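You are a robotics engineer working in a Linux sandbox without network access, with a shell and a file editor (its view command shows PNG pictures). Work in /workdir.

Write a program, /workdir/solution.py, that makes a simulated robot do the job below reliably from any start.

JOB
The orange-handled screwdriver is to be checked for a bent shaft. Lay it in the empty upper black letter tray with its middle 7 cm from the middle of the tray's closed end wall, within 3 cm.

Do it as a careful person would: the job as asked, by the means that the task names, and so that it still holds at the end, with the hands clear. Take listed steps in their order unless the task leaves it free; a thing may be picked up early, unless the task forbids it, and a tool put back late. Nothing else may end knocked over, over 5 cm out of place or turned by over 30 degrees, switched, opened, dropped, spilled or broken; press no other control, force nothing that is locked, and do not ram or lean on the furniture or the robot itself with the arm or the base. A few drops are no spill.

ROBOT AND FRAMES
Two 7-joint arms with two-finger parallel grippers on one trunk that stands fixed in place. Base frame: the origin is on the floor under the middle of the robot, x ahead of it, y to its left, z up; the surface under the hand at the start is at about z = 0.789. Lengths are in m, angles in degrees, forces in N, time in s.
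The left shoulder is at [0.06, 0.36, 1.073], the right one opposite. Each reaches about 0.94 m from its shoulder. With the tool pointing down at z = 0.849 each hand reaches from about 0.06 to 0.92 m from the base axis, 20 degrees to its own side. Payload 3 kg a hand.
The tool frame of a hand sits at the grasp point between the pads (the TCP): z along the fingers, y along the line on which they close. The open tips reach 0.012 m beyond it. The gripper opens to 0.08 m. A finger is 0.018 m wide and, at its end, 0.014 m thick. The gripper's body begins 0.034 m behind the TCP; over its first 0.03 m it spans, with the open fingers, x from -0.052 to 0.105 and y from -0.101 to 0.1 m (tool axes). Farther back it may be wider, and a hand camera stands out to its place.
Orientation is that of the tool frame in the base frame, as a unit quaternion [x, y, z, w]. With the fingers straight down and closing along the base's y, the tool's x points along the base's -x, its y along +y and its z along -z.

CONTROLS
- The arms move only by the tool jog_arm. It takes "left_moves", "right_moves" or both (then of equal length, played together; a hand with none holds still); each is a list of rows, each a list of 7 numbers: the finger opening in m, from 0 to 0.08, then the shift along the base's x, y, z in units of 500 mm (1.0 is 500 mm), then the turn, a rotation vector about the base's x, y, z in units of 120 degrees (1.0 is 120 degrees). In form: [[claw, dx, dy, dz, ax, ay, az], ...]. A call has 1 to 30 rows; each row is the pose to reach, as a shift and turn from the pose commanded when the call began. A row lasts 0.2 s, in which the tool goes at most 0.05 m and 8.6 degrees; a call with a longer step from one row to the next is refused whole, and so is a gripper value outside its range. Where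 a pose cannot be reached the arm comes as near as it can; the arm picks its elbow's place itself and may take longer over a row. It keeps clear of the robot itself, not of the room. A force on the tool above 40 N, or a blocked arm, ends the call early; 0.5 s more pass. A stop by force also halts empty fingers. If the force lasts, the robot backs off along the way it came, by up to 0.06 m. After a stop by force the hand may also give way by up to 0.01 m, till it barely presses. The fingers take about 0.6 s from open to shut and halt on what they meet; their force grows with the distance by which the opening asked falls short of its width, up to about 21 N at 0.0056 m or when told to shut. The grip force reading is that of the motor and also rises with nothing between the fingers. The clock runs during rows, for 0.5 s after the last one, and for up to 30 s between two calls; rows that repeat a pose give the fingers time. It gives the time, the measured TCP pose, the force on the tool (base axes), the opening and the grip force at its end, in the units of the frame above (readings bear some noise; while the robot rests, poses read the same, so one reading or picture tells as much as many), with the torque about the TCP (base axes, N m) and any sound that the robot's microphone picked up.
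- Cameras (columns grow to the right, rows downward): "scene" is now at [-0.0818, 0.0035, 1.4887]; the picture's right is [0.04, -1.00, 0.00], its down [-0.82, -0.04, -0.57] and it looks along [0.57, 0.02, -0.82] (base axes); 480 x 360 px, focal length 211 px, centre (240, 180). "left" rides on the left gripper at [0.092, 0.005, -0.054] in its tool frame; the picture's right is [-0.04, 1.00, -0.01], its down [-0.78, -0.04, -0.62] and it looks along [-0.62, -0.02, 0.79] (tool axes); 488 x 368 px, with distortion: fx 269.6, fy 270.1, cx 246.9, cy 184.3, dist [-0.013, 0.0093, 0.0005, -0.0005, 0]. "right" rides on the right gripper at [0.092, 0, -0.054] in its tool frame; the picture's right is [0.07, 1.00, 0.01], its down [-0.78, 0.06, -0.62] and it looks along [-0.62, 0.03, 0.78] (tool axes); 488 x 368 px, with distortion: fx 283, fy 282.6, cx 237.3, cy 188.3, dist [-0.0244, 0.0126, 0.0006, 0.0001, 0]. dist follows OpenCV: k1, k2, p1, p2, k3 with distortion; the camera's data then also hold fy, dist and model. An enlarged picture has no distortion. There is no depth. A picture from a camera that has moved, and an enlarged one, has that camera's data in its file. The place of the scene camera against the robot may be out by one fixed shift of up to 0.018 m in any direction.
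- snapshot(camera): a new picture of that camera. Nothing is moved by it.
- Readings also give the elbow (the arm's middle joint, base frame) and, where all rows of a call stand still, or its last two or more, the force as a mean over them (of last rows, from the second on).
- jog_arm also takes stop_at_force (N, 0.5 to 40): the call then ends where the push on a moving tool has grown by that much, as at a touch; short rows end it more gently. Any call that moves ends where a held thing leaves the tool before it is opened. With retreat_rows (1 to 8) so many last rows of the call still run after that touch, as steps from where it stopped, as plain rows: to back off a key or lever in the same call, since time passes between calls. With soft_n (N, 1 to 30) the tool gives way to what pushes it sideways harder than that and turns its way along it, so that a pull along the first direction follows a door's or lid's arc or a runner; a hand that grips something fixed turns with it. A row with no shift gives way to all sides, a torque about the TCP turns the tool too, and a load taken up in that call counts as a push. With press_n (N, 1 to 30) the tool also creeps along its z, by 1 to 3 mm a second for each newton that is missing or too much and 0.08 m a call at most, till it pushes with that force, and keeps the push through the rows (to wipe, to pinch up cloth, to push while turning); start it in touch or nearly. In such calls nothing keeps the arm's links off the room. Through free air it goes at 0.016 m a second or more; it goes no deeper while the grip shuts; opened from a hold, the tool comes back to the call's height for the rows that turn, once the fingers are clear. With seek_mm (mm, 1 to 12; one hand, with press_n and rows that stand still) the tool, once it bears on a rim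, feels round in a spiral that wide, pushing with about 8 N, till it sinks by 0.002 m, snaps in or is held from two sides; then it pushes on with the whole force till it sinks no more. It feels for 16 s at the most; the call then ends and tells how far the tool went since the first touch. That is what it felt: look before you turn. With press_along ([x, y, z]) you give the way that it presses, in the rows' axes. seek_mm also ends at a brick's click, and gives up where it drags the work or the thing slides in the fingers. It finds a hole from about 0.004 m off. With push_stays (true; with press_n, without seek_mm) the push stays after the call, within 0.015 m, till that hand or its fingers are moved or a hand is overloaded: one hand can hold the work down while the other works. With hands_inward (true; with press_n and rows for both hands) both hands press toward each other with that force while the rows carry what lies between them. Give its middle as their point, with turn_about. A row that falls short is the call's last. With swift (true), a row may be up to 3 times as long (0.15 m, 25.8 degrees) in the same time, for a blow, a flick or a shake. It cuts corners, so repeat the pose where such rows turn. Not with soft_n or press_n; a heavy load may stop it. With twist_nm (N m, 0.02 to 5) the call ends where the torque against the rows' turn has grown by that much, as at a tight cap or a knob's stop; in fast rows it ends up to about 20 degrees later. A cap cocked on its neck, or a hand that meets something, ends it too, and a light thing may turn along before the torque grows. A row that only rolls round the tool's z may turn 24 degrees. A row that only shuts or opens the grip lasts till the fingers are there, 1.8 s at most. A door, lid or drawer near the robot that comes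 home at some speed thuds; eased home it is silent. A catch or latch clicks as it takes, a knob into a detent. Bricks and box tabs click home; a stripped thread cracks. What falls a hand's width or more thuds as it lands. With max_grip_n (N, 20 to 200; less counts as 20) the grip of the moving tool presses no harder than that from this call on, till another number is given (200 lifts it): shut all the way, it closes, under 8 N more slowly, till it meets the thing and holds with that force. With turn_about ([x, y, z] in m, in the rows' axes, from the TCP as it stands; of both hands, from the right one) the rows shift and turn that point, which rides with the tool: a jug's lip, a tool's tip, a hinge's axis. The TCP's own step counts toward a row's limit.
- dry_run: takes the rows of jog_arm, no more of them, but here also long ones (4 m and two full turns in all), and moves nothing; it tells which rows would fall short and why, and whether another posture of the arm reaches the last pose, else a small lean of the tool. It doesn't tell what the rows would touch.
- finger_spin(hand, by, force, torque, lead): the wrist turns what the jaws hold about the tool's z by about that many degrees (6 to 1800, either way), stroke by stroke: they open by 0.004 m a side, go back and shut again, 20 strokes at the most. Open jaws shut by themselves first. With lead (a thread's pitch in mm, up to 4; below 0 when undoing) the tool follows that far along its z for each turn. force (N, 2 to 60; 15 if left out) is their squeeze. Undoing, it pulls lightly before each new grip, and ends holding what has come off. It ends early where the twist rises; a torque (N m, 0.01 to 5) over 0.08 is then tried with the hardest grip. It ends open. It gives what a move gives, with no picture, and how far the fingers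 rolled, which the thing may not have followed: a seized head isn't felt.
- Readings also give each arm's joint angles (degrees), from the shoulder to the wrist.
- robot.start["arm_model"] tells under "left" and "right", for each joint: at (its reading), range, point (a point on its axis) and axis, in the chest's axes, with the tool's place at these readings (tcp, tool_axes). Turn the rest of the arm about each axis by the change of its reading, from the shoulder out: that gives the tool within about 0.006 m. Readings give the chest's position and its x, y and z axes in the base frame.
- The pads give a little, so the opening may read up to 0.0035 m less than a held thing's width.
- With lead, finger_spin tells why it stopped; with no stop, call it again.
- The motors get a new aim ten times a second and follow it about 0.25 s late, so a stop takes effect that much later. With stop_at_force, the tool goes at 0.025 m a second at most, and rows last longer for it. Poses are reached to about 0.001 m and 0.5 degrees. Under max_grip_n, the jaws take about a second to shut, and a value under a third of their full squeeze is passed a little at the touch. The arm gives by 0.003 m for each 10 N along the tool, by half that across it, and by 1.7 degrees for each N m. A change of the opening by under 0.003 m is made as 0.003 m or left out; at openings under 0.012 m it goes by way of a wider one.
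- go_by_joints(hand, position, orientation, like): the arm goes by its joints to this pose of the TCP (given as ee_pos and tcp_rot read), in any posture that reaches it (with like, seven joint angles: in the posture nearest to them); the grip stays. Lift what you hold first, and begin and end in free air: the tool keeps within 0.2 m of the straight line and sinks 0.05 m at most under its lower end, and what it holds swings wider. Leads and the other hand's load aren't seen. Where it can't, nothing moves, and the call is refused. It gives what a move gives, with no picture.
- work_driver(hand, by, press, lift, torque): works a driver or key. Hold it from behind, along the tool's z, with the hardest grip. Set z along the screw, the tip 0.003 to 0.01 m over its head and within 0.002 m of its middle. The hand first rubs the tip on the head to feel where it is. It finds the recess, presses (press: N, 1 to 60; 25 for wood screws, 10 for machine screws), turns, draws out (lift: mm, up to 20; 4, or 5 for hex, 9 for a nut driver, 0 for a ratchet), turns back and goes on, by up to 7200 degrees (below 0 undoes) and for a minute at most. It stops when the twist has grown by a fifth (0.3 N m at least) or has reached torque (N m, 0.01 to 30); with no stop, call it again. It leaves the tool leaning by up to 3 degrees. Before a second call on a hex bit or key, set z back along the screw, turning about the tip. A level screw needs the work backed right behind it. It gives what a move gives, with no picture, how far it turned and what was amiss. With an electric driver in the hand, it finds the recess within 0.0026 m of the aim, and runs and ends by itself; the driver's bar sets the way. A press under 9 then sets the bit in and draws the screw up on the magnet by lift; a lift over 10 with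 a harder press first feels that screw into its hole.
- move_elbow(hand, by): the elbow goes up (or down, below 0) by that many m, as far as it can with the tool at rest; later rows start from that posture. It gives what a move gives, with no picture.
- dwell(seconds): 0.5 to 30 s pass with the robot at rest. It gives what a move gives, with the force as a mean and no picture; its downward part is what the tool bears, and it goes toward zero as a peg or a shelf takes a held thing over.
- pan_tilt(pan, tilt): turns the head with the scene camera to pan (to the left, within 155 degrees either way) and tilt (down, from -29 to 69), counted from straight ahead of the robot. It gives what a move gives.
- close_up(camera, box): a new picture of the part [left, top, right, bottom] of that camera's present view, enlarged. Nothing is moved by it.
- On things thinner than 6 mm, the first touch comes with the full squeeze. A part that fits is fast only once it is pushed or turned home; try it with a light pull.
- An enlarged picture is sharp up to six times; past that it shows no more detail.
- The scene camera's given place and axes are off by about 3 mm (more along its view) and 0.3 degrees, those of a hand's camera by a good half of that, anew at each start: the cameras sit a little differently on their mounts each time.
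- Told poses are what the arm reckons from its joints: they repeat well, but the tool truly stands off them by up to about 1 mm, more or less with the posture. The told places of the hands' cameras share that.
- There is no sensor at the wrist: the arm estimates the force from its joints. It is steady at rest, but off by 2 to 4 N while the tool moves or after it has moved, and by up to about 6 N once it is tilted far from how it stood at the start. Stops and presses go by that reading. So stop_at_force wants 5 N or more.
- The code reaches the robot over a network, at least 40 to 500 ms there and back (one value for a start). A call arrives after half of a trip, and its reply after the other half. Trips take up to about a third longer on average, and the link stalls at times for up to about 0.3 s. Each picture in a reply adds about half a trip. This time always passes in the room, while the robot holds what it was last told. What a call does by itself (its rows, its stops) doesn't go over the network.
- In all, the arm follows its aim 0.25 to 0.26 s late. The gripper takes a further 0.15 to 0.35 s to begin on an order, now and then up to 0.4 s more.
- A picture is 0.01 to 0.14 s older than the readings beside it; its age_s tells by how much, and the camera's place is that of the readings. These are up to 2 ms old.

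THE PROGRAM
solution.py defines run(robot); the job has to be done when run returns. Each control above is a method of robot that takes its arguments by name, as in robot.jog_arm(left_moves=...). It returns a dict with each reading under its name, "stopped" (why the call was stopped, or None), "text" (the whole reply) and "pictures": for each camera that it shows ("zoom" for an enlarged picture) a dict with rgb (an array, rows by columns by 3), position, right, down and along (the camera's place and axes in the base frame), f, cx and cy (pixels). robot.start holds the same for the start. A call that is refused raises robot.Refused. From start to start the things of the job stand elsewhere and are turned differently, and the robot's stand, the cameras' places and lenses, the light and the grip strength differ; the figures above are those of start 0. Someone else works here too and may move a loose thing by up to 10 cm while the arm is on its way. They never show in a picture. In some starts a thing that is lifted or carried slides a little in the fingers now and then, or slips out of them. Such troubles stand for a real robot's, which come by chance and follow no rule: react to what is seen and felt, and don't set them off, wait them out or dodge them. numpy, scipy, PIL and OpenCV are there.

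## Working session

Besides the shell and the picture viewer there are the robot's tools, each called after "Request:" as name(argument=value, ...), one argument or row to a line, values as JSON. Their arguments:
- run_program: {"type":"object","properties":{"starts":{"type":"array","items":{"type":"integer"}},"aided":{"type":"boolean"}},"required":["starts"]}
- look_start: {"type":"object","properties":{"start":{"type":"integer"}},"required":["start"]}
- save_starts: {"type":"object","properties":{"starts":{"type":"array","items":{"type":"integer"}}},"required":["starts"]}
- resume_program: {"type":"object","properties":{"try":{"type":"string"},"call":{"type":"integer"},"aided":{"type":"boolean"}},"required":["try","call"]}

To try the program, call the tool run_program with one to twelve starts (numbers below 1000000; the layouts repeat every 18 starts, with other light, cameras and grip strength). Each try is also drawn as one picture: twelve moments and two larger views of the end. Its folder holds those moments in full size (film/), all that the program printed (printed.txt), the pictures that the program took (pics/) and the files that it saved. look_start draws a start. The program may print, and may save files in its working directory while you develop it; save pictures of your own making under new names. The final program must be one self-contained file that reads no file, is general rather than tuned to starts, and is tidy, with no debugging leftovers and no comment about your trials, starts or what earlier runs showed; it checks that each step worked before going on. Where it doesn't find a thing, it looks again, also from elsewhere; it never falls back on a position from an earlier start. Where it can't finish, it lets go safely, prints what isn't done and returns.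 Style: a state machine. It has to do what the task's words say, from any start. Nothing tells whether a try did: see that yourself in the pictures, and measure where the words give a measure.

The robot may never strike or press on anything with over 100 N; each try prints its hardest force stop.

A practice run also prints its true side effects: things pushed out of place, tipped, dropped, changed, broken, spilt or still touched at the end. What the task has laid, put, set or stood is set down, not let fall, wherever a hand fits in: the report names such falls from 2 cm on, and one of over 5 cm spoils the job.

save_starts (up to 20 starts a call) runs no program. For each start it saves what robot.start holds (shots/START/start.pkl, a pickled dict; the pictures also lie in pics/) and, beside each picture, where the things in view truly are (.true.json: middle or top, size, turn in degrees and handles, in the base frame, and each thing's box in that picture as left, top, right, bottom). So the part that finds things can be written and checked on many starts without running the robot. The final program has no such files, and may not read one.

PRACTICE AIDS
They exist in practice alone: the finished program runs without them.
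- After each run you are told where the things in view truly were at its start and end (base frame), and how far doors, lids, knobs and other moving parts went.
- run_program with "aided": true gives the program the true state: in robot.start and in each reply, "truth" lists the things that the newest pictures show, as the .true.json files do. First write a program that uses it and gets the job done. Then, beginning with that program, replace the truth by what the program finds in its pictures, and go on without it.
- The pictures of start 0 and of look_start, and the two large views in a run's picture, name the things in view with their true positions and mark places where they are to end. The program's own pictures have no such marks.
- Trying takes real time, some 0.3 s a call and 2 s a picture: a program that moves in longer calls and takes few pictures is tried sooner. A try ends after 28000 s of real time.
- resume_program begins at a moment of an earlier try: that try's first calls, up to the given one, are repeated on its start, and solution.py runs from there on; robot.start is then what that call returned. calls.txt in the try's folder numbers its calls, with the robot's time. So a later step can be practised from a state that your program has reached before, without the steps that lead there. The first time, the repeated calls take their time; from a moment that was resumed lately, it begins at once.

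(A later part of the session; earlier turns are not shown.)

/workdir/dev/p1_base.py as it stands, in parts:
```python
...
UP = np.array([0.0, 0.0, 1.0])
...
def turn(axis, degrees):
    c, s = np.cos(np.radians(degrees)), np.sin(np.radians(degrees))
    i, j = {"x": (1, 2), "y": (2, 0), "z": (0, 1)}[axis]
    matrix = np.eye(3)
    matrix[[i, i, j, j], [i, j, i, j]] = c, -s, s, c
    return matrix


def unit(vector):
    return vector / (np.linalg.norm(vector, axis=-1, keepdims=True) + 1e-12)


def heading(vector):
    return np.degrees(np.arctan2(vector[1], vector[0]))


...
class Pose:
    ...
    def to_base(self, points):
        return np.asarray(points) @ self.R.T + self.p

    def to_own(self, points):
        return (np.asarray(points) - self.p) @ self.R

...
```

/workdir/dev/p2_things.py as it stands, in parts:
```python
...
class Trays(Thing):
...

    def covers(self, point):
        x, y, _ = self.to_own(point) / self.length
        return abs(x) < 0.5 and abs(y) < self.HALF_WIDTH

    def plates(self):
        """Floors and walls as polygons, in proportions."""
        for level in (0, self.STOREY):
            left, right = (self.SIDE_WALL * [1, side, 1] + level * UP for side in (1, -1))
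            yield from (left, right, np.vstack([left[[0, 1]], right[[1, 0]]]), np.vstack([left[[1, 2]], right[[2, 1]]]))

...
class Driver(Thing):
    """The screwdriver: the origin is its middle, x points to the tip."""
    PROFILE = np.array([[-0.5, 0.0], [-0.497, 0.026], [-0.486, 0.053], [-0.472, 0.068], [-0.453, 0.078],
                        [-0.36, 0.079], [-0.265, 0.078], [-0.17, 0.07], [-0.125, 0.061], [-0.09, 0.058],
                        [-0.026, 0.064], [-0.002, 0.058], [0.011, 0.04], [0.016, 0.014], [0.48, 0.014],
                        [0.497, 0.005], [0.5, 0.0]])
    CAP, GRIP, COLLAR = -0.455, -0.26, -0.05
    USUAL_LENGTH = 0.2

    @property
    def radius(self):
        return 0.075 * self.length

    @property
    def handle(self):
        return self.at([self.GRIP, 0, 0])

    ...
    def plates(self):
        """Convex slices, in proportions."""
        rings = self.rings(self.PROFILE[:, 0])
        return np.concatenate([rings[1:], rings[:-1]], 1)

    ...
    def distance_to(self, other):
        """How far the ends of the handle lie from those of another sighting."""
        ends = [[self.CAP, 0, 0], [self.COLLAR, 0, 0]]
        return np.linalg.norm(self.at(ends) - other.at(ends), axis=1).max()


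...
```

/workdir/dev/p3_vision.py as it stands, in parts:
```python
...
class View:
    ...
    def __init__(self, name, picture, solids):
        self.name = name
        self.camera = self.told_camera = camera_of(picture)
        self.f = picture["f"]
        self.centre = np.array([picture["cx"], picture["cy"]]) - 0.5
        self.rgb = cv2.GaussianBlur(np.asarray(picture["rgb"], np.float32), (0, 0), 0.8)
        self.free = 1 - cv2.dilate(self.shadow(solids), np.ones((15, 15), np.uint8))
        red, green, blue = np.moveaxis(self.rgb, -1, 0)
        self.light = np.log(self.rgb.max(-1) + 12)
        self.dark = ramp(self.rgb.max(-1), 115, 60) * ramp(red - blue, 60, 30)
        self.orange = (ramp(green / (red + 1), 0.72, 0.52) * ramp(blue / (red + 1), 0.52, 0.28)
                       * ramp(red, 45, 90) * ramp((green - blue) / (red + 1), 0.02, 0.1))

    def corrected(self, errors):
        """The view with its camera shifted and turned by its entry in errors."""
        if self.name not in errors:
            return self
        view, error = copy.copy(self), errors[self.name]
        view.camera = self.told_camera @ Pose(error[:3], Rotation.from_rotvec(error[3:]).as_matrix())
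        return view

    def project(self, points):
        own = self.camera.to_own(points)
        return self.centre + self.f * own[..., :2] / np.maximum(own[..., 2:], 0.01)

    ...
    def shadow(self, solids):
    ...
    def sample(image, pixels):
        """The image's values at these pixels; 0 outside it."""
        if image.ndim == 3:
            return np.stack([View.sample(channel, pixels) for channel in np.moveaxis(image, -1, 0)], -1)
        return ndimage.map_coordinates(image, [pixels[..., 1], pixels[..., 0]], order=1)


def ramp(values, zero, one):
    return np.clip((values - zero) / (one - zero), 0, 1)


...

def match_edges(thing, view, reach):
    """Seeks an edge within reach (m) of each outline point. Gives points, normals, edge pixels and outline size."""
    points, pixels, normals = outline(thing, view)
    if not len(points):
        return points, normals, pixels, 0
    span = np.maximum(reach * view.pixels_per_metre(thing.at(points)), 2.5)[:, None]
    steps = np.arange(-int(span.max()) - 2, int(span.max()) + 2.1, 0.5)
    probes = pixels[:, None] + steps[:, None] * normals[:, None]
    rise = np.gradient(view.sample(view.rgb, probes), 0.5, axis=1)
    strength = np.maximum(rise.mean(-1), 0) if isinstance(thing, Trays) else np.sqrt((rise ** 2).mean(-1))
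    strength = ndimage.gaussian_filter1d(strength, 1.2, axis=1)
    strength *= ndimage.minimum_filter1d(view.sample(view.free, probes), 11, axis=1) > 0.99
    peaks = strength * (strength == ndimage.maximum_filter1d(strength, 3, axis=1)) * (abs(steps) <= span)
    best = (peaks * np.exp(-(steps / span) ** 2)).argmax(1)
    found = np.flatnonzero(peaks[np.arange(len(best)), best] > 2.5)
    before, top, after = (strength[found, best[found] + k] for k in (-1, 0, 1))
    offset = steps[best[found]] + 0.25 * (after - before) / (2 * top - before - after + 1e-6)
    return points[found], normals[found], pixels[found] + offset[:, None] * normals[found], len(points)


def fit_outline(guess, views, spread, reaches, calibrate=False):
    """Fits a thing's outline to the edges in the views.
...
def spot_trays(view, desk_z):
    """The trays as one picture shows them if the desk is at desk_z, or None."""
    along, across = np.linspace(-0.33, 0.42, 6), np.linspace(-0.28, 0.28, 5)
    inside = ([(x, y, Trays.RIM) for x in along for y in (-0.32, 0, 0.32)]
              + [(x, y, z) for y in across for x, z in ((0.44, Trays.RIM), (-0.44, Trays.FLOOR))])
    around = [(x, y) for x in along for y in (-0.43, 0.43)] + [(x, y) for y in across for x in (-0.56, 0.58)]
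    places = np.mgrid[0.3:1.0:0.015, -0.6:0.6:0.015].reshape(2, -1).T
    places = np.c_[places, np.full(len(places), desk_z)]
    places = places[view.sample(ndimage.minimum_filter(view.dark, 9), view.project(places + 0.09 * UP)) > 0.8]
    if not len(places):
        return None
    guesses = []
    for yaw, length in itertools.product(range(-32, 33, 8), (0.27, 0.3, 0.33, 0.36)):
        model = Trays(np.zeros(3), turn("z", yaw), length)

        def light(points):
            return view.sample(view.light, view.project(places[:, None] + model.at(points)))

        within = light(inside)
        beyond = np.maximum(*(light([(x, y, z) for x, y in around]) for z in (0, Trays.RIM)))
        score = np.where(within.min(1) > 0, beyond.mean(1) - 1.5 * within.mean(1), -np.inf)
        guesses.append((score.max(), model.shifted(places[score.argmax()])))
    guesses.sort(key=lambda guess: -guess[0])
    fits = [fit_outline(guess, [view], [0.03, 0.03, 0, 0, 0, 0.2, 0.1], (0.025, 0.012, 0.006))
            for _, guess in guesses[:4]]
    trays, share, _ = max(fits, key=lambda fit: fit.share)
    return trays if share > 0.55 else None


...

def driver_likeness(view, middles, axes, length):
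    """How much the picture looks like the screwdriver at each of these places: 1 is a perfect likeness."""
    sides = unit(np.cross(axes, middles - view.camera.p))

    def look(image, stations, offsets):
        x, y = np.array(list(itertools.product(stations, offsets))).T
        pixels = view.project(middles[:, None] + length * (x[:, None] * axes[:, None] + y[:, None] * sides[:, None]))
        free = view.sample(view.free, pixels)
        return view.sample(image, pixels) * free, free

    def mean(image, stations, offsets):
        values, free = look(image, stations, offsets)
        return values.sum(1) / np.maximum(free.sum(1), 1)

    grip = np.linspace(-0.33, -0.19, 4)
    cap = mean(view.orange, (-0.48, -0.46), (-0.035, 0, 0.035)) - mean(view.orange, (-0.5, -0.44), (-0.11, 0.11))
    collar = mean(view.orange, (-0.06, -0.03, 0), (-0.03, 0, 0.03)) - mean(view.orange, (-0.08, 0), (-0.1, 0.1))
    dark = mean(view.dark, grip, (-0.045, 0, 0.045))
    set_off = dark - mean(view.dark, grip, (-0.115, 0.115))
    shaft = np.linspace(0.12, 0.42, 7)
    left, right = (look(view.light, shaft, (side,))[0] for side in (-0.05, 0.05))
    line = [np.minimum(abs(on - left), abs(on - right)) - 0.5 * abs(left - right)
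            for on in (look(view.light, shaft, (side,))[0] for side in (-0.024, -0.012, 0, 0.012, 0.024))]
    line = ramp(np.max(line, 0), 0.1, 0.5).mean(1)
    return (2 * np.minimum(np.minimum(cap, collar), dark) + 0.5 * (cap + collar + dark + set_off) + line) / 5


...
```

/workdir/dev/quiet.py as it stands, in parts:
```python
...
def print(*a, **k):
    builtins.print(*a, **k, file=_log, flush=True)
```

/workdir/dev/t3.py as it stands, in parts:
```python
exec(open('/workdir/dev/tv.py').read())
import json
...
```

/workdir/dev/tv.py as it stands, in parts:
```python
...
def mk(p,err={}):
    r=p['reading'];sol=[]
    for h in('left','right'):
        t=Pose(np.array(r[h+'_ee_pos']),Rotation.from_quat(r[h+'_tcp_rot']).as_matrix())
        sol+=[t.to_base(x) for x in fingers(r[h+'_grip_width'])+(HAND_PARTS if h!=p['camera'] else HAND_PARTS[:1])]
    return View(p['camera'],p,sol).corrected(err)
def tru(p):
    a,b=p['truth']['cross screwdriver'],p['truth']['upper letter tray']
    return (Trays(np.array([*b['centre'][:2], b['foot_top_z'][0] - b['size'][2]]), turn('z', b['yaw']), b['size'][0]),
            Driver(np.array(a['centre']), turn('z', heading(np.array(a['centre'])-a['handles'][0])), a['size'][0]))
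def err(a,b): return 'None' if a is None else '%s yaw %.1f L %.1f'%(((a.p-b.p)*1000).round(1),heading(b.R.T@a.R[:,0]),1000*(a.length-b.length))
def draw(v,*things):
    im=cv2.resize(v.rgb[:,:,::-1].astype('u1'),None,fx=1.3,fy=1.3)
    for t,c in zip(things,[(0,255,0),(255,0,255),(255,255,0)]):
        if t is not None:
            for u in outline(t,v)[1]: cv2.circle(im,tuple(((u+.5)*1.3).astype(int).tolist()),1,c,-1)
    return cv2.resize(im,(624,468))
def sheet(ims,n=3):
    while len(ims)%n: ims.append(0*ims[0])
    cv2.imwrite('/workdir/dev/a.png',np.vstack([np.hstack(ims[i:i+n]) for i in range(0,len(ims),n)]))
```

View /workdir/dev/a.png

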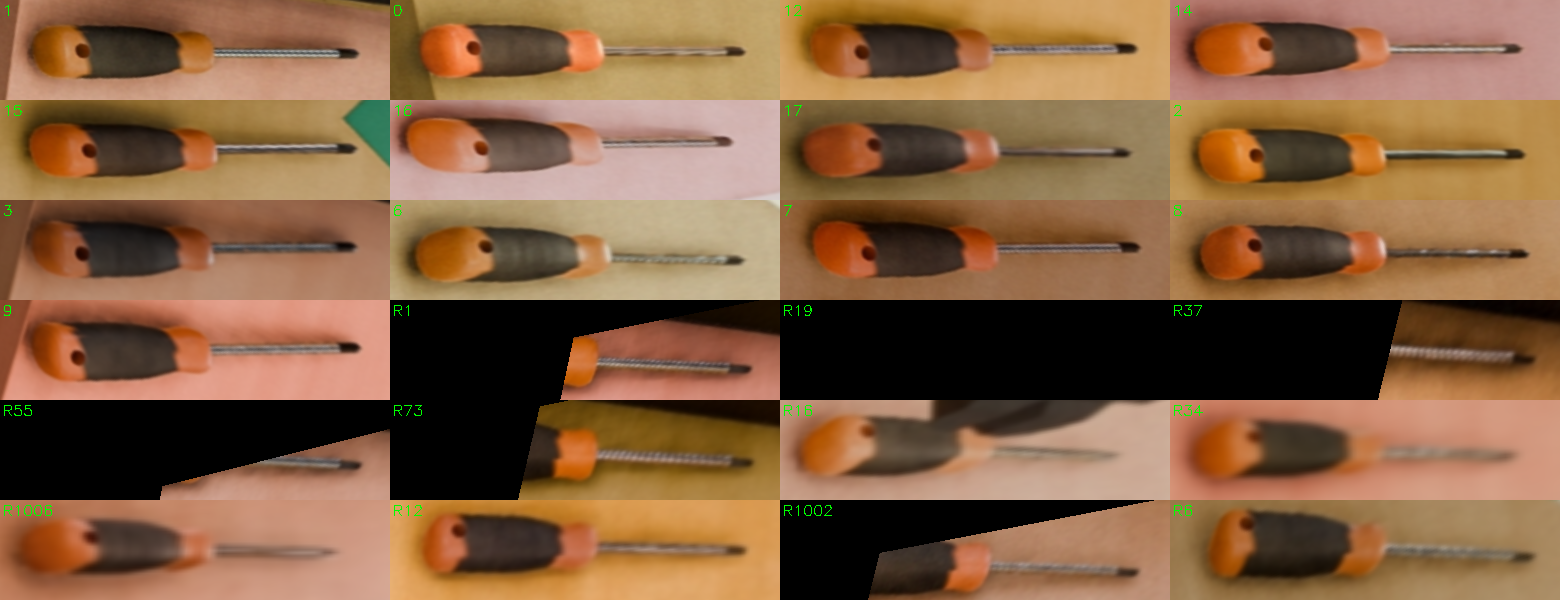

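```bash
cd /workdir && python3 - <<'E'
p='dev/p3_vision.py'; s=open(p).read()
a=s.index('        self.free = 1 - cv2'); b=s.index('    def corrected')
s=s[:a]+'''        self.light = np.log(self.rgb.max(-1) + 12)
        self.warmth = self.rgb[..., 0] - self.rgb[..., 2]
        self.free = 1 - cv2.dilate(self.shadow(solids), np.ones((15, 15), np.uint8))

    def past(self, trays, point):
        """The view without the parts in which the trays' walls stand in front of that point."""
        view, hiding = copy.copy(self), []
        for plate in map(trays.at, trays.plates()):
            normal = np.cross(plate[1] - plate[0], plate[2] - plate[0])
            if (normal @ (point - plate[0])) * (normal @ (self.camera.p - plate[0])) < 0:
                hiding.append(plate)
        view.free = self.free * (1 - cv2.dilate(self.shadow(hiding), np.ones((7, 7), np.uint8)))
        return view

'''+s[b:]
s=s.replace('''    places = places[view.sample(ndimage.minimum_filter(view.dark, 9), view.project(places + 0.09 * UP)) > 0.8]
''','''    dark = (ndimage.maximum_filter(view.light, 9) < np.percentile(view.light, 35)).astype(float)
    places = places[view.sample(dark, view.project(places + 0.09 * UP)) > 0.5]
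''')
s=s.replace('''    rise = np.gradient(view.sample(view.rgb, probes), 0.5, axis=1)
    strength = np.maximum(rise.mean(-1), 0) if isinstance(thing, Trays) else np.sqrt((rise ** 2).mean(-1))
    strength = ndimage.gaussian_filter1d(strength, 1.2, axis=1)
    strength *= ndimage.minimum_filter1d(view.sample(view.free, probes), 11, axis=1) > 0.99
    peaks = strength * (strength == ndimage.maximum_filter1d(strength, 3, axis=1)) * (abs(steps) <= span)
''','''    rise = np.gradient(view.sample(view.rgb, probes), 0.5, axis=1)
    allowed = (abs(steps) <= span) & (ndimage.minimum_filter1d(view.sample(view.free, probes), 9, axis=1) > 0.99)
    if isinstance(thing, Trays):
        strength = np.maximum(rise.mean(-1), 0)
    else:
        strength = np.sqrt((rise ** 2).mean(-1))
        allowed &= has_band_colour(thing, view, points[:, :1], probes - 2.5 * normals[:, None])
    strength = ndimage.gaussian_filter1d(strength, 1.2, axis=1)
    peaks = strength * (strength == ndimage.maximum_filter1d(strength, 3, axis=1)) * allowed
''')
s=s.replace('def match_edges(','''def has_band_colour(driver, view, stations, pixels):
    """Whether the pixels are orange or dull, as the handle is at these stations."""
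    colours = DriverSamples(view, driver.handle[None], driver.R[:, :1].T, driver.length).bands()
    cap, grip, collar = (colour[0, 0] - colour[0, 2] for colour in colours)
    warm = (view.sample(view.warmth, pixels) - grip) / max(cap - grip, collar - grip, 30)
    orange = (stations < -0.44) | ((stations > -0.08) & (stations < 0.012))
    dull = (stations > -0.39) & (stations < -0.15)
    return ~(orange & (warm < 0.2)) & ~(dull & (warm > 0.6))


def match_edges(''')
a=s.index('def driver_likeness')
s=s[:a]+'''class DriverSamples:
    """What a view shows on and beside the screwdriver, for many supposed handle places and axes at once."""
    BANDS = ((-0.475, -0.45), (-0.37, -0.3, -0.23, -0.17), (-0.07, -0.04, -0.01))

    def __init__(self, view, handles, axes, length):
        self.view, self.handles, self.length = view, handles, length
        sides = unit(np.cross(view.camera.p - handles, axes))
        self.frames = np.stack([axes, sides, np.cross(axes, sides)], 1)

    def pixels(self, points):
        """The pixels of points given in proportions: along, aside and toward the camera."""
        offsets = (np.asarray(points) - [Driver.GRIP, 0, 0]) * self.length
        return self.view.project(self.handles[:, None] + offsets @ self.frames)

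    def around(self, stations, degrees, gap=0.0):
        radii = np.interp(stations, *Driver.PROFILE.T) + gap
        return self.pixels([(x, r * np.sin(a), r * np.cos(a))
                            for x, r in zip(stations, radii) for a in np.radians(degrees)])

    def promising(self):
        """A quick first test: both ends warmer than the grip."""
        pixels = self.around((-0.47, Driver.GRIP, Driver.COLLAR), [0])
        cap, grip, collar = self.view.sample(self.view.warmth, pixels).T
        return np.minimum(cap, collar) > np.maximum(grip + 20, 35)

    def bands(self):
        """The colours of the cap, the grip and the collar."""
        return [np.median(self.view.sample(self.view.rgb, self.around(band, (-45, -15, 15, 45))), 1)
                for band in self.BANDS]

    def handle_likeness(self):
        """0 to 1: two orange ends with an even, darker grip between them, set off from what lies beside."""
        view = self.view
        cap, grip, collar = colours = self.bands()
        fitting = []
        for red, green, blue in (cap.T, collar.T):
            hue = (green - blue) / np.maximum(red - blue, 1)
            fitting += [ramp(red / (grip.max(1) + 5), 1.1, 1.5), ramp(hue, -0.05, 0.12), ramp(hue, 0.85, 0.65),
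                        ramp((red - blue - grip[:, 0] + grip[:, 2]) / (red + 10), 0.05, 0.22)]
        span = np.maximum((cap + collar) / 2 - grip, [1, -255, -255])
        even, set_off = [], []
        for band, colour in zip(self.BANDS, colours):
            on = view.sample(view.rgb, self.around(band, (-55, -20, 20, 55)))
            strayed = abs(((on - colour[:, None]) * span[:, None]).sum(-1)) / (span ** 2).sum(-1, keepdims=True)
            even.append(ramp(strayed, 0.7, 0.25).mean(1))
            sides = []
            for side in (-90, 90):
                pixels = self.around(band, [side], 0.028)
                contrast = np.linalg.norm(np.log((view.sample(view.rgb, pixels) + 20) / (colour[:, None] + 20)), axis=-1)
                sides.append(np.where(view.sample(view.free, pixels) > 0.5, ramp(contrast, 0.1, 0.6), 0.5).mean(1))
            set_off.append(np.minimum(*sides))
        return np.min(fitting, 0) * np.mean(even, 0) * np.mean(set_off, 0)

    def shaft_likeness(self):
        """0 to 1: a thin line that runs on from the collar; hidden parts count a little."""
        offsets = (-0.04, 0.04, -0.009, 0, 0.009)
        pixels = self.pixels([(x, y, 0) for x in np.linspace(0.1, 0.46, 9) for y in offsets]).reshape(-1, 9, 5, 2)
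        tones = np.log(self.view.sample(self.view.rgb, pixels) + 20)
        left, right, on = tones[:, :, :1], tones[:, :, 1:2], tones[:, :, 2:]
        contrast = np.minimum(np.linalg.norm(on - left, axis=-1), np.linalg.norm(on - right, axis=-1)).mean(-1)
        seen = self.view.sample(self.view.free, pixels).min(-1) > 0.5
        return np.where(seen, ramp(contrast, 0.1, 0.5), 0.3).mean(1)

    def likeness(self):
        return self.handle_likeness() * (0.5 + 0.5 * self.shaft_likeness())


def likeness(driver, view):
    return DriverSamples(view, driver.handle[None], driver.R[:, :1].T, driver.length).likeness()[0]


def pairs(first, second):
    """Every row of the first array with every row of the second."""
    return np.repeat(first, len(second), 0), np.tile(second, (len(first), 1))


def spot_driver(view, trays):
    """The screwdriver as one picture shows it, supposing that it rests on the desk or in the tray, or None."""
    places = trays.to_base(np.mgrid[-0.33:0.45:0.006, -0.7:0.45:0.006, 0.015:0.016].reshape(3, -1).T)
    places[trays.covers(places), 2] += trays.floor_z - trays.desk_z
    pixels = view.project(places)
    behind = (view.sample(view.shadow(map(trays.at, trays.plates())), pixels) > 0.5) & ~trays.covers(places)
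    places = places[(view.sample(view.free, pixels) > 0.5) & ~behind & (view.sample(view.warmth, pixels) < 70)]
    guesses = []
    for yaw, length in itertools.product(range(0, 360, 10), (0.18, 0.215)):
        axes = np.tile(Driver.axis(yaw), (len(places), 1))
        kept = DriverSamples(view, places, axes, length).promising()
        if kept.any():
            scores = DriverSamples(view, places[kept], axes[kept], length).handle_likeness()
            guesses += [(scores[i], places[kept][i], yaw, length) for i in np.argsort(-scores)[:8]]
    found, tried = [], []
    for score, place, yaw, length in sorted(guesses, key=lambda guess: -guess[0]):
        if score < 0.15 or len(tried) == 4:
            break
        if all(np.linalg.norm(place - other) > 0.025 for other in tried):
            tried.append(place)
            found += [sharpen_guess(view, place, yaw + flip, length) for flip in (0, 180)]
    best = None
    for score, guess in sorted(found, key=lambda guess: -guess[0])[:2]:
        fit = fit_outline(guess, [view.past(trays, guess.handle)], [0.01, 0.01, 0, 0, 0, 0.1, 0.08], (0.007, 0.004, 0.003))
        DEBUG.append((round(score, 2), round(likeness(fit.thing, view), 2), round(fit.share, 2), fit.thing))
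        if score > 0.35 and fit.share > 0.45 and (not best or score * fit.share > best[0]):
            best = (score * fit.share, fit.thing)
    return best and best[1]


def sharpen_guess(view, place, yaw, length):
    """The likest resting screwdriver near a rough guess, with its likeness."""
    shifts = np.mgrid[-0.006:0.007:0.003, -0.004:0.005:0.002, 0:1].reshape(3, -1).T @ turn("z", yaw).T
    handles, axes = pairs(place + shifts, [Driver.axis(yaw + by) for by in np.arange(-12, 13, 1.5)])
    found = []
    for size in length * np.array([0.9, 1, 1.1]):
        scores = DriverSamples(view, handles, axes, size).likeness()
        found.append((scores.max(), Driver.along(handles[scores.argmax()], axes[scores.argmax()], size)))
    return max(found, key=lambda guess: guess[0])

DEBUG = []
'''
open(p,'w').write(s)
p='dev/p2_things.py'; s=open(p).read()
s=s.replace('''    def covers(self, point):
        x, y, _ = self.to_own(point) / self.length
        return abs(x) < 0.5 and abs(y) < self.HALF_WIDTH
''','''    def covers(self, points):
        x, y, _ = self.to_own(points).T / self.length
        return (abs(x) < 0.5) & (abs(y) < self.HALF_WIDTH)
''').replace('''    USUAL_LENGTH = 0.2
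''','''    RESTING_DIP = 3.5

    @staticmethod
    def axis(yaw, dip=RESTING_DIP):
        return (turn("z", yaw) @ turn("y", dip))[:, 0]

    @classmethod
    def along(cls, handle, axis, length):
        """The screwdriver with its handle's middle at that point."""
        R = turn("z", heading(axis)) @ turn("y", -np.degrees(np.arcsin(axis[2])))
        return cls(handle - cls.GRIP * length * axis, R, length)

    @property
    def dip(self):
        return -np.degrees(np.arcsin(self.R[2, 0]))
''')
open(p,'w').write(s)
p='dev/tv.py'; s=open(p).read()
s=s.replace("Driver(np.array(a['centre']), turn('z', heading(np.array(a['centre'])-a['handles'][0])), a['size'][0]))","Driver(np.array(a['centre'])-.003*UP, turn('z', heading(np.array(a['centre'])-a['handles'][0]))@turn('y',3.5), a['size'][0]))")
open(p,'w').write(s)
E
cat > dev/t1.py <<'E'
exec(open('/workdir/dev/tv.py').read())
bad=[];cnt={}
for d in sorted(glob.glob('runs/00[56]*/pics.pkl')):
    P=pickle.load(open(d,'rb')); g=lambda t:next((p for p in P if p['tag']==t),None)
    T,D=tru(P[0]); vs=[mk(g(t)) for t in('area','l1','r1','r2') if g(t)]
    t,sh,s=fit_outline(T,vs,[.03,.03,.03,0,0,.1,.06],(.02,.01,.005),True)
    for i,p in enumerate(P):
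        if p['tag'] in('area','ssd','r1','hover','low','done','donel','nudge0','nudge2') and i<(14 if 't14' in d or 't9' in d else 20):
            DEBUG.clear(); v=mk(p,s); t0=time.process_time(); x=spot_driver(v,t); t0=time.process_time()-t0; D=tru(p)[1]
            ok=x is not None and x.distance_to(D)<0.006
            if ok: cnt.setdefault(p['tag'],[]).append([*(D.to_own(x.p)[:2]*1000),heading(D.R.T@x.R[:,0]),1000*(x.length-D.length),*[y[:3] for y in DEBUG if y[3] is x][0],max([y[0] for y in DEBUG if y[3] is not x]),t0])
            else: print(d[9:-9],i,p['tag'],err(x,D),[y[:3] for y in DEBUG][:2]); bad.append(draw(v,x,D))
for k,v in cnt.items(): v=np.array(v); print(k,len(v),v.mean(0).round(2),v.std(0).round(2)[:4],v.min(0)[4:7].round(2),v.max(0)[7].round(2))
sheet([cv2.resize(b,(400,300)) for b in bad[:12]],4)
E
python3 dev/t1.py
```

```text
start1 7 nudge0 [-17.3   1.6  -0.5] yaw -2.5 L -43.4 [(0.41, 0.28, 0.59), (0.36, 0.26, 0.38)]
start1 17 done [-3.6 -8.4 -0.9] yaw 0.3 L -15.8 [(0.86, 0.74, 0.81), (0.54, 0.44, 0.71)]
start0 8 low [-1.7  6.4 -1.5] yaw 1.3 L 7.5 [(0.6, 0.48, 0.88), (0.41, 0.21, 0.57)]
start0 9 area [-3.1 -6.6  1.7] yaw -4.0 L -4.1 [(0.48, 0.42, 0.82), (0.4, 0.38, 0.56)]
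start0 17 done [-6.3  1.4  2.1] yaw -2.5 L -3.6 [(0.99, 0.98, 0.95), (0.67, 0.61, 0.59)]
start0 18 donel [-0.7  0.5  1.9] yaw -3.3 L -15.1 [(0.95, 0.97, 0.76), (0.5, 0.44, 0.82)]
start12 9 nudge2 [-33.2 -88.9   0.5] yaw -165.4 L -10.9 [(0.42, 0.28, 0.49), (0.38, 0.26, 0.53)]
start12 17 done [-2.8 -6.6  0.7] yaw -0.1 L -8.6 [(0.84, 0.85, 0.91), (0.45, 0.37, 0.61)]
start12 18 donel [ -3.  -14.1   1.1] yaw -2.5 L -22.0 [(0.84, 0.65, 0.78), (0.52, 0.42, 0.24)]
start14 5 r1 [-4.8 -0.1 -3.6] yaw -2.0 L 17.4 [(0.68, 0.55, 0.72), (0.43, 0.38, 0.58)]
start15 5 r1 [-2.2  0.7  2.1] yaw 0.1 L 12.4 [(0.59, 0.59, 0.84), (0.4, 0.16, 0.64)]
start15 7 nudge0 None [(0.35, 0.16, 0.26), (0.28, 0.1, 0.34)]
start15 17 done [-5.7 -3.5  1.8] yaw -0.5 L -12.8 [(0.84, 0.84, 0.83), (0.5, 0.46, 0.7)]
start16 1 area [-5.5  2.4 -3.3] yaw 0.1 L 2.2 [(0.4, 0.19, 0.92), (0.34, 0.11, 0.61)]
start16 3 ssd [-5.2  1.9 -3.3] yaw -0.4 L 3.2 [(0.61, 0.41, 0.89), (0.34, 0.3, 0.46)]
start16 5 r1 [-1.6 -0.8 -3.6] yaw -0.3 L 12.0 [(0.41, 0.28, 0.82), (0.35, 0.25, 0.51)]
start17 1 area [-8.1  0.8 -1.6] yaw -0.9 L 20.0 [(0.43, 0.38, 0.64), (0.42, 0.37, 0.48)]
start17 3 ssd [-3.3  0.3 -1.8] yaw -0.5 L 10.8 [(0.65, 0.62, 0.85), (0.51, 0.46, 0.57)]
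start17 5 r1 [-18.7  -6.   -0.5] yaw -3.1 L -43.8 [(0.51, 0.42, 0.6), (0.48, 0.28, 0.43)]
start2 3 ssd [-3.3 -2.9 -2.6] yaw -0.4 L 7.4 [(0.9, 0.88, 0.89), (0.59, 0.4, 0.59)]
start2 5 r1 None [(0.3, 0.27, 0.51), (0.3, 0.21, 0.07)]
start2 8 low None [(0.42, 0.21, 0.41), (0.38, 0.0, 0.24)]
start2 18 donel [ -4.3 -14.1  -1.9] yaw 1.0 L -16.5 [(0.94, 0.83, 0.72), (0.47, 0.37, 0.42)]
start3 3 ssd [-5.1 -3.2 -0.8] yaw 0.3 L -29.5 [(0.7, 0.62, 0.87), (0.54, 0.48, 0.55)]
start3 18 donel [-0.2  1.9 -0.6] yaw -2.1 L -19.1 [(0.91, 0.82, 0.81), (0.47, 0.21, 0.48)]
start8 1 area [-11.    7.   -0.1] yaw -1.9 L -29.4 [(0.46, 0.48, 0.59), (0.41, 0.08, 0.53)]
start8 8 low None [(0.44, 0.35, 0.21), (0.38, 0.3, 0.17)]
start8 15 donel [ 1.8  1.  -0.5] yaw -0.3 L -27.6 [(0.93, 0.64, 0.88), (0.51, 0.44, 0.76)]
start9 1 area [406.3 211.   -0.3] yaw 4.5 L -20.8 [(0.51, 0.29, 0.56), (0.5, 0.0, 0.34)]
start9 7 hover [-5.2 -1.5 -1.1] yaw -0.8 L 7.6 [(0.65, 0.66, 0.89), (0.49, 0.34, 0.8)]
start9 9 area [360.5 252.8  -0.6] yaw 8.6 L -15.7 [(0.52, 0.37, 0.47), (0.51, 0.0, 0.33)]
area 10 [-1.34 -0.78 -0.38  2.49  0.55  0.48  0.89  0.45  1.06] [1.77 1.38 0.48 1.63] [0.45 0.33 0.83] 0.51
ssd 9 [-0.65 -0.44 -0.54  3.04  0.72  0.6   0.94  0.51  0.54] [1.54 1.07 0.39 1.01] [0.57 0.48 0.9 ] 0.67
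r1 8 [-1.14 -1.22 -1.63  1.76  0.63  0.46  0.91  0.47  0.88] [2.67 1.06 0.85 4.81] [0.51 0.38 0.78] 0.58
nudge2 3 [-0.36  1.76  1.31 -0.61  0.71  0.58  0.96  0.47  0.48] [1.75 0.76 0.18 3.95] [0.61 0.47 0.95] 0.55
hover 13 [-1.27  0.08  0.15  0.86  0.7   0.6   0.98  0.45  0.56] [1.12 1.76 1.43 1.8 ] [0.6  0.46 0.93] 0.53
low 11 [-1.01  0.2   0.33  2.89  0.74  0.55  0.97  0.49  0.48] [1.12 1.91 1.54 1.99] [0.52 0.37 0.94] 0.63
donel 4 [-1.44 -0.78  0.37 -0.43  0.84  0.72  0.83  0.53  0.97] [0.57 0.47 0.54 0.61] [0.77 0.65 0.78] 0.73
nudge0 2 [-1.22 -1.03 -0.65  3.05  0.68  0.66  0.97  0.4   0.36] [1.17 0.19 0.23 0.68] [0.68 0.62 0.96] 0.41
done 5 [-0.83  0.73  0.27 -2.13  0.88  0.75  0.84  0.57  0.59] [2.5  0.83 1.09 6.29] [0.69 0.54 0.69] 0.64
```

```bash
cd /workdir/dev && ls -la && cat p1_base.py p2_things.py
```

```text
total 12096
drwxr-xr-x 2 agent agent    4096 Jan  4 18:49 .
drwxr-xr-x 7 agent agent    4096 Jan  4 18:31 ..
-rw-r--r-- 1 agent agent 1808012 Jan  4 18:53 a.png
-rw-r--r-- 1 agent agent     637 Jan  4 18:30 lay.py
-rw-r--r-- 1 agent agent    1032 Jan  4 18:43 lay2.py
-rw-r--r-- 1 agent agent 3455741 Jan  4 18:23 m0.png
-rw-r--r-- 1 agent agent 3511084 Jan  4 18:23 m1.png
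-rw-r--r-- 1 agent agent 3486340 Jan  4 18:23 m2.png
-rw-r--r-- 1 agent agent    1384 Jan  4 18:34 meas.py
-rw-r--r-- 1 agent agent    2132 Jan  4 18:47 p1_base.py
-rw-r--r-- 1 agent agent    7298 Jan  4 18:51 p2_things.py
-rw-r--r-- 1 agent agent    1984 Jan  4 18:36 p2_things0.py
-rw-r--r-- 1 agent agent   16521 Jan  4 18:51 p3_vision.py
-rw-r--r-- 1 agent agent    4909 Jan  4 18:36 p4_arm.py
-rw-r--r-- 1 agent agent    6538 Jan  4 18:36 p5_plan.py
-rw-r--r-- 1 agent agent    2784 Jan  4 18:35 plan0.py
-rw-r--r-- 1 agent agent    6522 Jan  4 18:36 proto.py
-rw-r--r-- 1 agent agent     116 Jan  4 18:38 quiet.py
-rw-r--r-- 1 agent agent     543 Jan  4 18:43 show.py
-rw-r--r-- 1 agent agent    1198 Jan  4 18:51 t1.py
-rw-r--r-- 1 agent agent    1380 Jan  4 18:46 t2.py
-rw-r--r-- 1 agent agent    1317 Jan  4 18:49 t3.py
-rw-r--r-- 1 agent agent    1484 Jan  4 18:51 tv.py
-rw-r--r-- 1 agent agent    1376 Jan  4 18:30 xlib.py
"""Lay the orange-handled screwdriver in the upper letter tray, 7 cm from its closed end wall."""
import copy
import itertools
from collections import namedtuple
from dataclasses import dataclass, replace

import cv2
import numpy as np
from scipy import ndimage, optimize, spatial
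from scipy.spatial.transform import Rotation

GOAL_DISTANCE = 0.07
GOAL_TOLERANCE = 0.03


# ---------------------------------------------------------------- geometry

UP = np.array([0.0, 0.0, 1.0])
FINGERS_DOWN = np.diag([-1.0, 1.0, -1.0])


def turn(axis, degrees):
    c, s = np.cos(np.radians(degrees)), np.sin(np.radians(degrees))
    i, j = {"x": (1, 2), "y": (2, 0), "z": (0, 1)}[axis]
    matrix = np.eye(3)
    matrix[[i, i, j, j], [i, j, i, j]] = c, -s, s, c
    return matrix


def unit(vector):
    return vector / (np.linalg.norm(vector, axis=-1, keepdims=True) + 1e-12)


def heading(vector):
    return np.degrees(np.arctan2(vector[1], vector[0]))


@dataclass
class Pose:
    """A frame: its origin p and its axes, the columns of R."""
    p: np.ndarray
    R: np.ndarray

    def __matmul__(self, other):
        return Pose(self.to_base(other.p), self.R @ other.R)

    def inverse(self):
        return Pose(-self.p @ self.R, self.R.T)

    def to_base(self, points):
        return np.asarray(points) @ self.R.T + self.p

    def to_own(self, points):
        return (np.asarray(points) - self.p) @ self.R

    def shifted(self, shift):
        return replace(self, p=self.p + shift)

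    def at_height(self, z):
        return self.shifted((z - self.p[2]) * UP)


def box_distance(points, low, high):
    """Signed distance of points from an axis-parallel box."""
    out = np.maximum(np.asarray(low) - points, points - np.asarray(high))
    return np.linalg.norm(np.maximum(out, 0), axis=-1) + np.minimum(out.max(-1), 0)


def box_skin(low, high, step):
    """Points that cover the faces of a box."""
    ticks = [np.linspace(a, b, int(np.ceil((b - a) / step)) + 1) for a, b in zip(low, high)]
    grid = np.stack(np.meshgrid(*ticks), -1).reshape(-1, 3)
    return grid[(np.isclose(grid, low) | np.isclose(grid, high)).any(1)]


# ---------------------------------------------------------------- the things and the hand

@dataclass
class Thing(Pose):
    """A thing whose shape is known in proportions of its length; pose and length are measured."""
    length: float

    def at(self, proportions):
        return self.to_base(np.asarray(proportions) * self.length)

    def varied(self, change):
        """The thing shifted (0:3) and turned (3:6) in its own axes and scaled (6)."""
        return replace(self, p=self.to_base(change[:3]), length=self.length * (1 + change[6]),
                       R=self.R @ Rotation.from_rotvec(change[3:6]).as_matrix())


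class Trays(Thing):
    """The two stacked letter trays: the origin is on the desk under their middle, x points to the closed end."""
    HALF_WIDTH, INNER_HALF_WIDTH, INNER_END = 0.3685, 0.35, 0.485
    STOREY, FLOOR, RIM = 0.1875, 0.197, 0.375
    # The part of a side wall that looks dark; its glossy top edge does not.
    SIDE_WALL = np.array([[-0.498, 0.3675, 0], [0.498, 0.3675, 0], [0.498, 0.3675, 0.178],
                          [-0.355, 0.3675, 0.178], [-0.498, 0.3675, 0.07]])

    @property
    def desk_z(self):
        return self.p[2]

    @property
    def floor_z(self):
        return self.desk_z + self.FLOOR * self.length

    @property
    def rim_z(self):
        return self.desk_z + self.RIM * self.length

    @property
    def goal(self):
        return self.at([self.INNER_END, 0, self.FLOOR]) - GOAL_DISTANCE * self.R[:, 0]

    def covers(self, points):
        x, y, _ = self.to_own(points).T / self.length
        return (abs(x) < 0.5) & (abs(y) < self.HALF_WIDTH)

    def plates(self):
        """Floors and walls as polygons, in proportions."""
        for level in (0, self.STOREY):
            left, right = (self.SIDE_WALL * [1, side, 1] + level * UP for side in (1, -1))
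            yield from (left, right, np.vstack([left[[0, 1]], right[[1, 0]]]), np.vstack([left[[1, 2]], right[[2, 1]]]))

    def contour(self, eye):
        """Points that may lie on the outline, in proportions, and the outline's direction at each."""
        points, directions = [], []
        for plate in self.plates():
            for a, b in zip(plate, np.roll(plate, 1, 0)):
                if len(plate) == 5 or a[1] != b[1]:
                    along = np.linspace(a, b, int(np.linalg.norm(b - a) / 0.025) + 2)[1:-1]
                    points.append(along)
                    directions.append(np.tile(unit(b - a), (len(along), 1)))
        return np.vstack(points), np.vstack(directions)

    def wall_distance(self, points):
        """Least distance from the walls, and from the space behind the closed end, where a tall display stands."""
        own = self.to_own(points) / self.length
        own[:, 1] = abs(own[:, 1])
        boxes = [((-0.5, self.INNER_HALF_WIDTH, -1), (0.5, self.HALF_WIDTH, self.RIM)),
                 ((self.INNER_END, -1, -1), (0.5, self.HALF_WIDTH, self.RIM)),
                 ((0.57, -1, -1), (1.5, 0.35, 1.0)), ((0.72, -1, -1), (1.5, 0.41, 1.0)),
                 ((0.95, -1, -1), (1.5, 0.5, 1.0))]
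        return self.length * min(box_distance(own, *box).min() for box in boxes)

    def ground_distance(self, points):
        """Least distance from the desk and the upper tray's floor."""
        own = self.to_own(points) / self.length
        stack = box_distance(own, (-0.5, -self.HALF_WIDTH, -1), (0.5, self.HALF_WIDTH, self.FLOOR))
        return self.length * min(own[:, 2].min(), stack.min())


class Driver(Thing):
    """The screwdriver: the origin is its middle, x points to the tip."""
    PROFILE = np.array([[-0.5, 0.0], [-0.497, 0.026], [-0.486, 0.053], [-0.472, 0.068], [-0.453, 0.078],
                        [-0.36, 0.079], [-0.265, 0.078], [-0.17, 0.07], [-0.125, 0.061], [-0.09, 0.058],
                        [-0.026, 0.064], [-0.002, 0.058], [0.011, 0.04], [0.016, 0.014], [0.48, 0.014],
                        [0.497, 0.005], [0.5, 0.0]])
    CAP, GRIP, COLLAR = -0.455, -0.26, -0.05
    RESTING_DIP = 3.5

    @staticmethod
    def axis(yaw, dip=RESTING_DIP):
        return (turn("z", yaw) @ turn("y", dip))[:, 0]

    @classmethod
    def along(cls, handle, axis, length):
        """The screwdriver with its handle's middle at that point."""
        R = turn("z", heading(axis)) @ turn("y", -np.degrees(np.arcsin(axis[2])))
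        return cls(handle - cls.GRIP * length * axis, R, length)

    @property
    def dip(self):
        return -np.degrees(np.arcsin(self.R[2, 0]))

    @property
    def radius(self):
        return 0.075 * self.length

    @property
    def handle(self):
        return self.at([self.GRIP, 0, 0])

    def rings(self, stations):
        angles = np.radians(np.arange(0, 360, 22.5))
        radii = np.interp(stations, *self.PROFILE.T)[:, None]
        return np.stack([stations[:, None] + 0 * angles, radii * np.cos(angles), radii * np.sin(angles)], -1)

    def skin(self):
        return self.at(self.rings(np.linspace(-0.5, 0.5, 73)).reshape(-1, 3))

    def plates(self):
        """Convex slices, in proportions."""
        rings = self.rings(self.PROFILE[:, 0])
        return np.concatenate([rings[1:], rings[:-1]], 1)

    def contour(self, eye):
        """Points where rays from the eye graze the surface, in proportions, and the outline's direction at each."""
        eye = self.to_own(eye) / self.length
        points, normals = [], []
        for a, b in zip(self.PROFILE, self.PROFILE[1:]):
            spacing = 0.03 if a[1] == b[1] else 0.01
            x, r = np.linspace(a, b, 2 * int(np.linalg.norm(b - a) / spacing) + 5)[1::2].T
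            slope = (b[1] - a[1]) / (b[0] - a[0])
            cosine = (r - slope * (x - eye[0])) / np.hypot(eye[1], eye[2])
            grazed = abs(cosine) < 1
            for side in (1, -1):
                angle = np.arctan2(eye[2], eye[1]) + side * np.arccos(cosine[grazed])
                points.append(np.c_[x[grazed], r[grazed] * np.cos(angle), r[grazed] * np.sin(angle)])
                normals.append(np.c_[np.full_like(angle, -slope), np.cos(angle), np.sin(angle)])
        points = np.vstack(points)
        return points, unit(np.cross(np.vstack(normals), points - eye))

    def distance_to(self, other):
        """How far the ends of the handle lie from those of another sighting."""
        ends = [[self.CAP, 0, 0], [self.COLLAR, 0, 0]]
        return np.linalg.norm(self.at(ends) - other.at(ends), axis=1).max()


FULLY_OPEN = 0.08
HAND_PARTS = [
    box_skin((-0.02, -0.102, -0.066), (0.02, 0.102, -0.034), 0.008),
    box_skin((-0.031, -0.102, -0.115), (0.031, 0.102, -0.066), 0.014),
    box_skin((-0.052, -0.017, -0.08), (-0.03, 0.017, -0.042), 0.01),
    box_skin((-0.025, -0.09, -0.15), (0.025, 0.0, -0.115), 0.02),
    box_skin((-0.042, -0.042, -0.29), (0.042, 0.042, -0.115), 0.025),
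    box_skin((-0.013, -0.015, -0.013), (0.013, 0.015, 0.013), 0.008) @ turn("y", -38).T + [0.093, 0, -0.064]]
HAND_BODY = np.vstack(HAND_PARTS)
FINGER = np.vstack([box_skin((-0.009, 0, -0.005), (0.009, 0.014, 0.012), 0.006),
                    box_skin((-0.0105, 0.012, -0.034), (0.0105, 0.026, -0.014), 0.008)])


def fingers(opening):
    """Both fingers as point sets in the tool's frame."""
    finger = FINGER + [0, opening / 2, 0]
    return [finger, finger * [1, -1, 1]]
```

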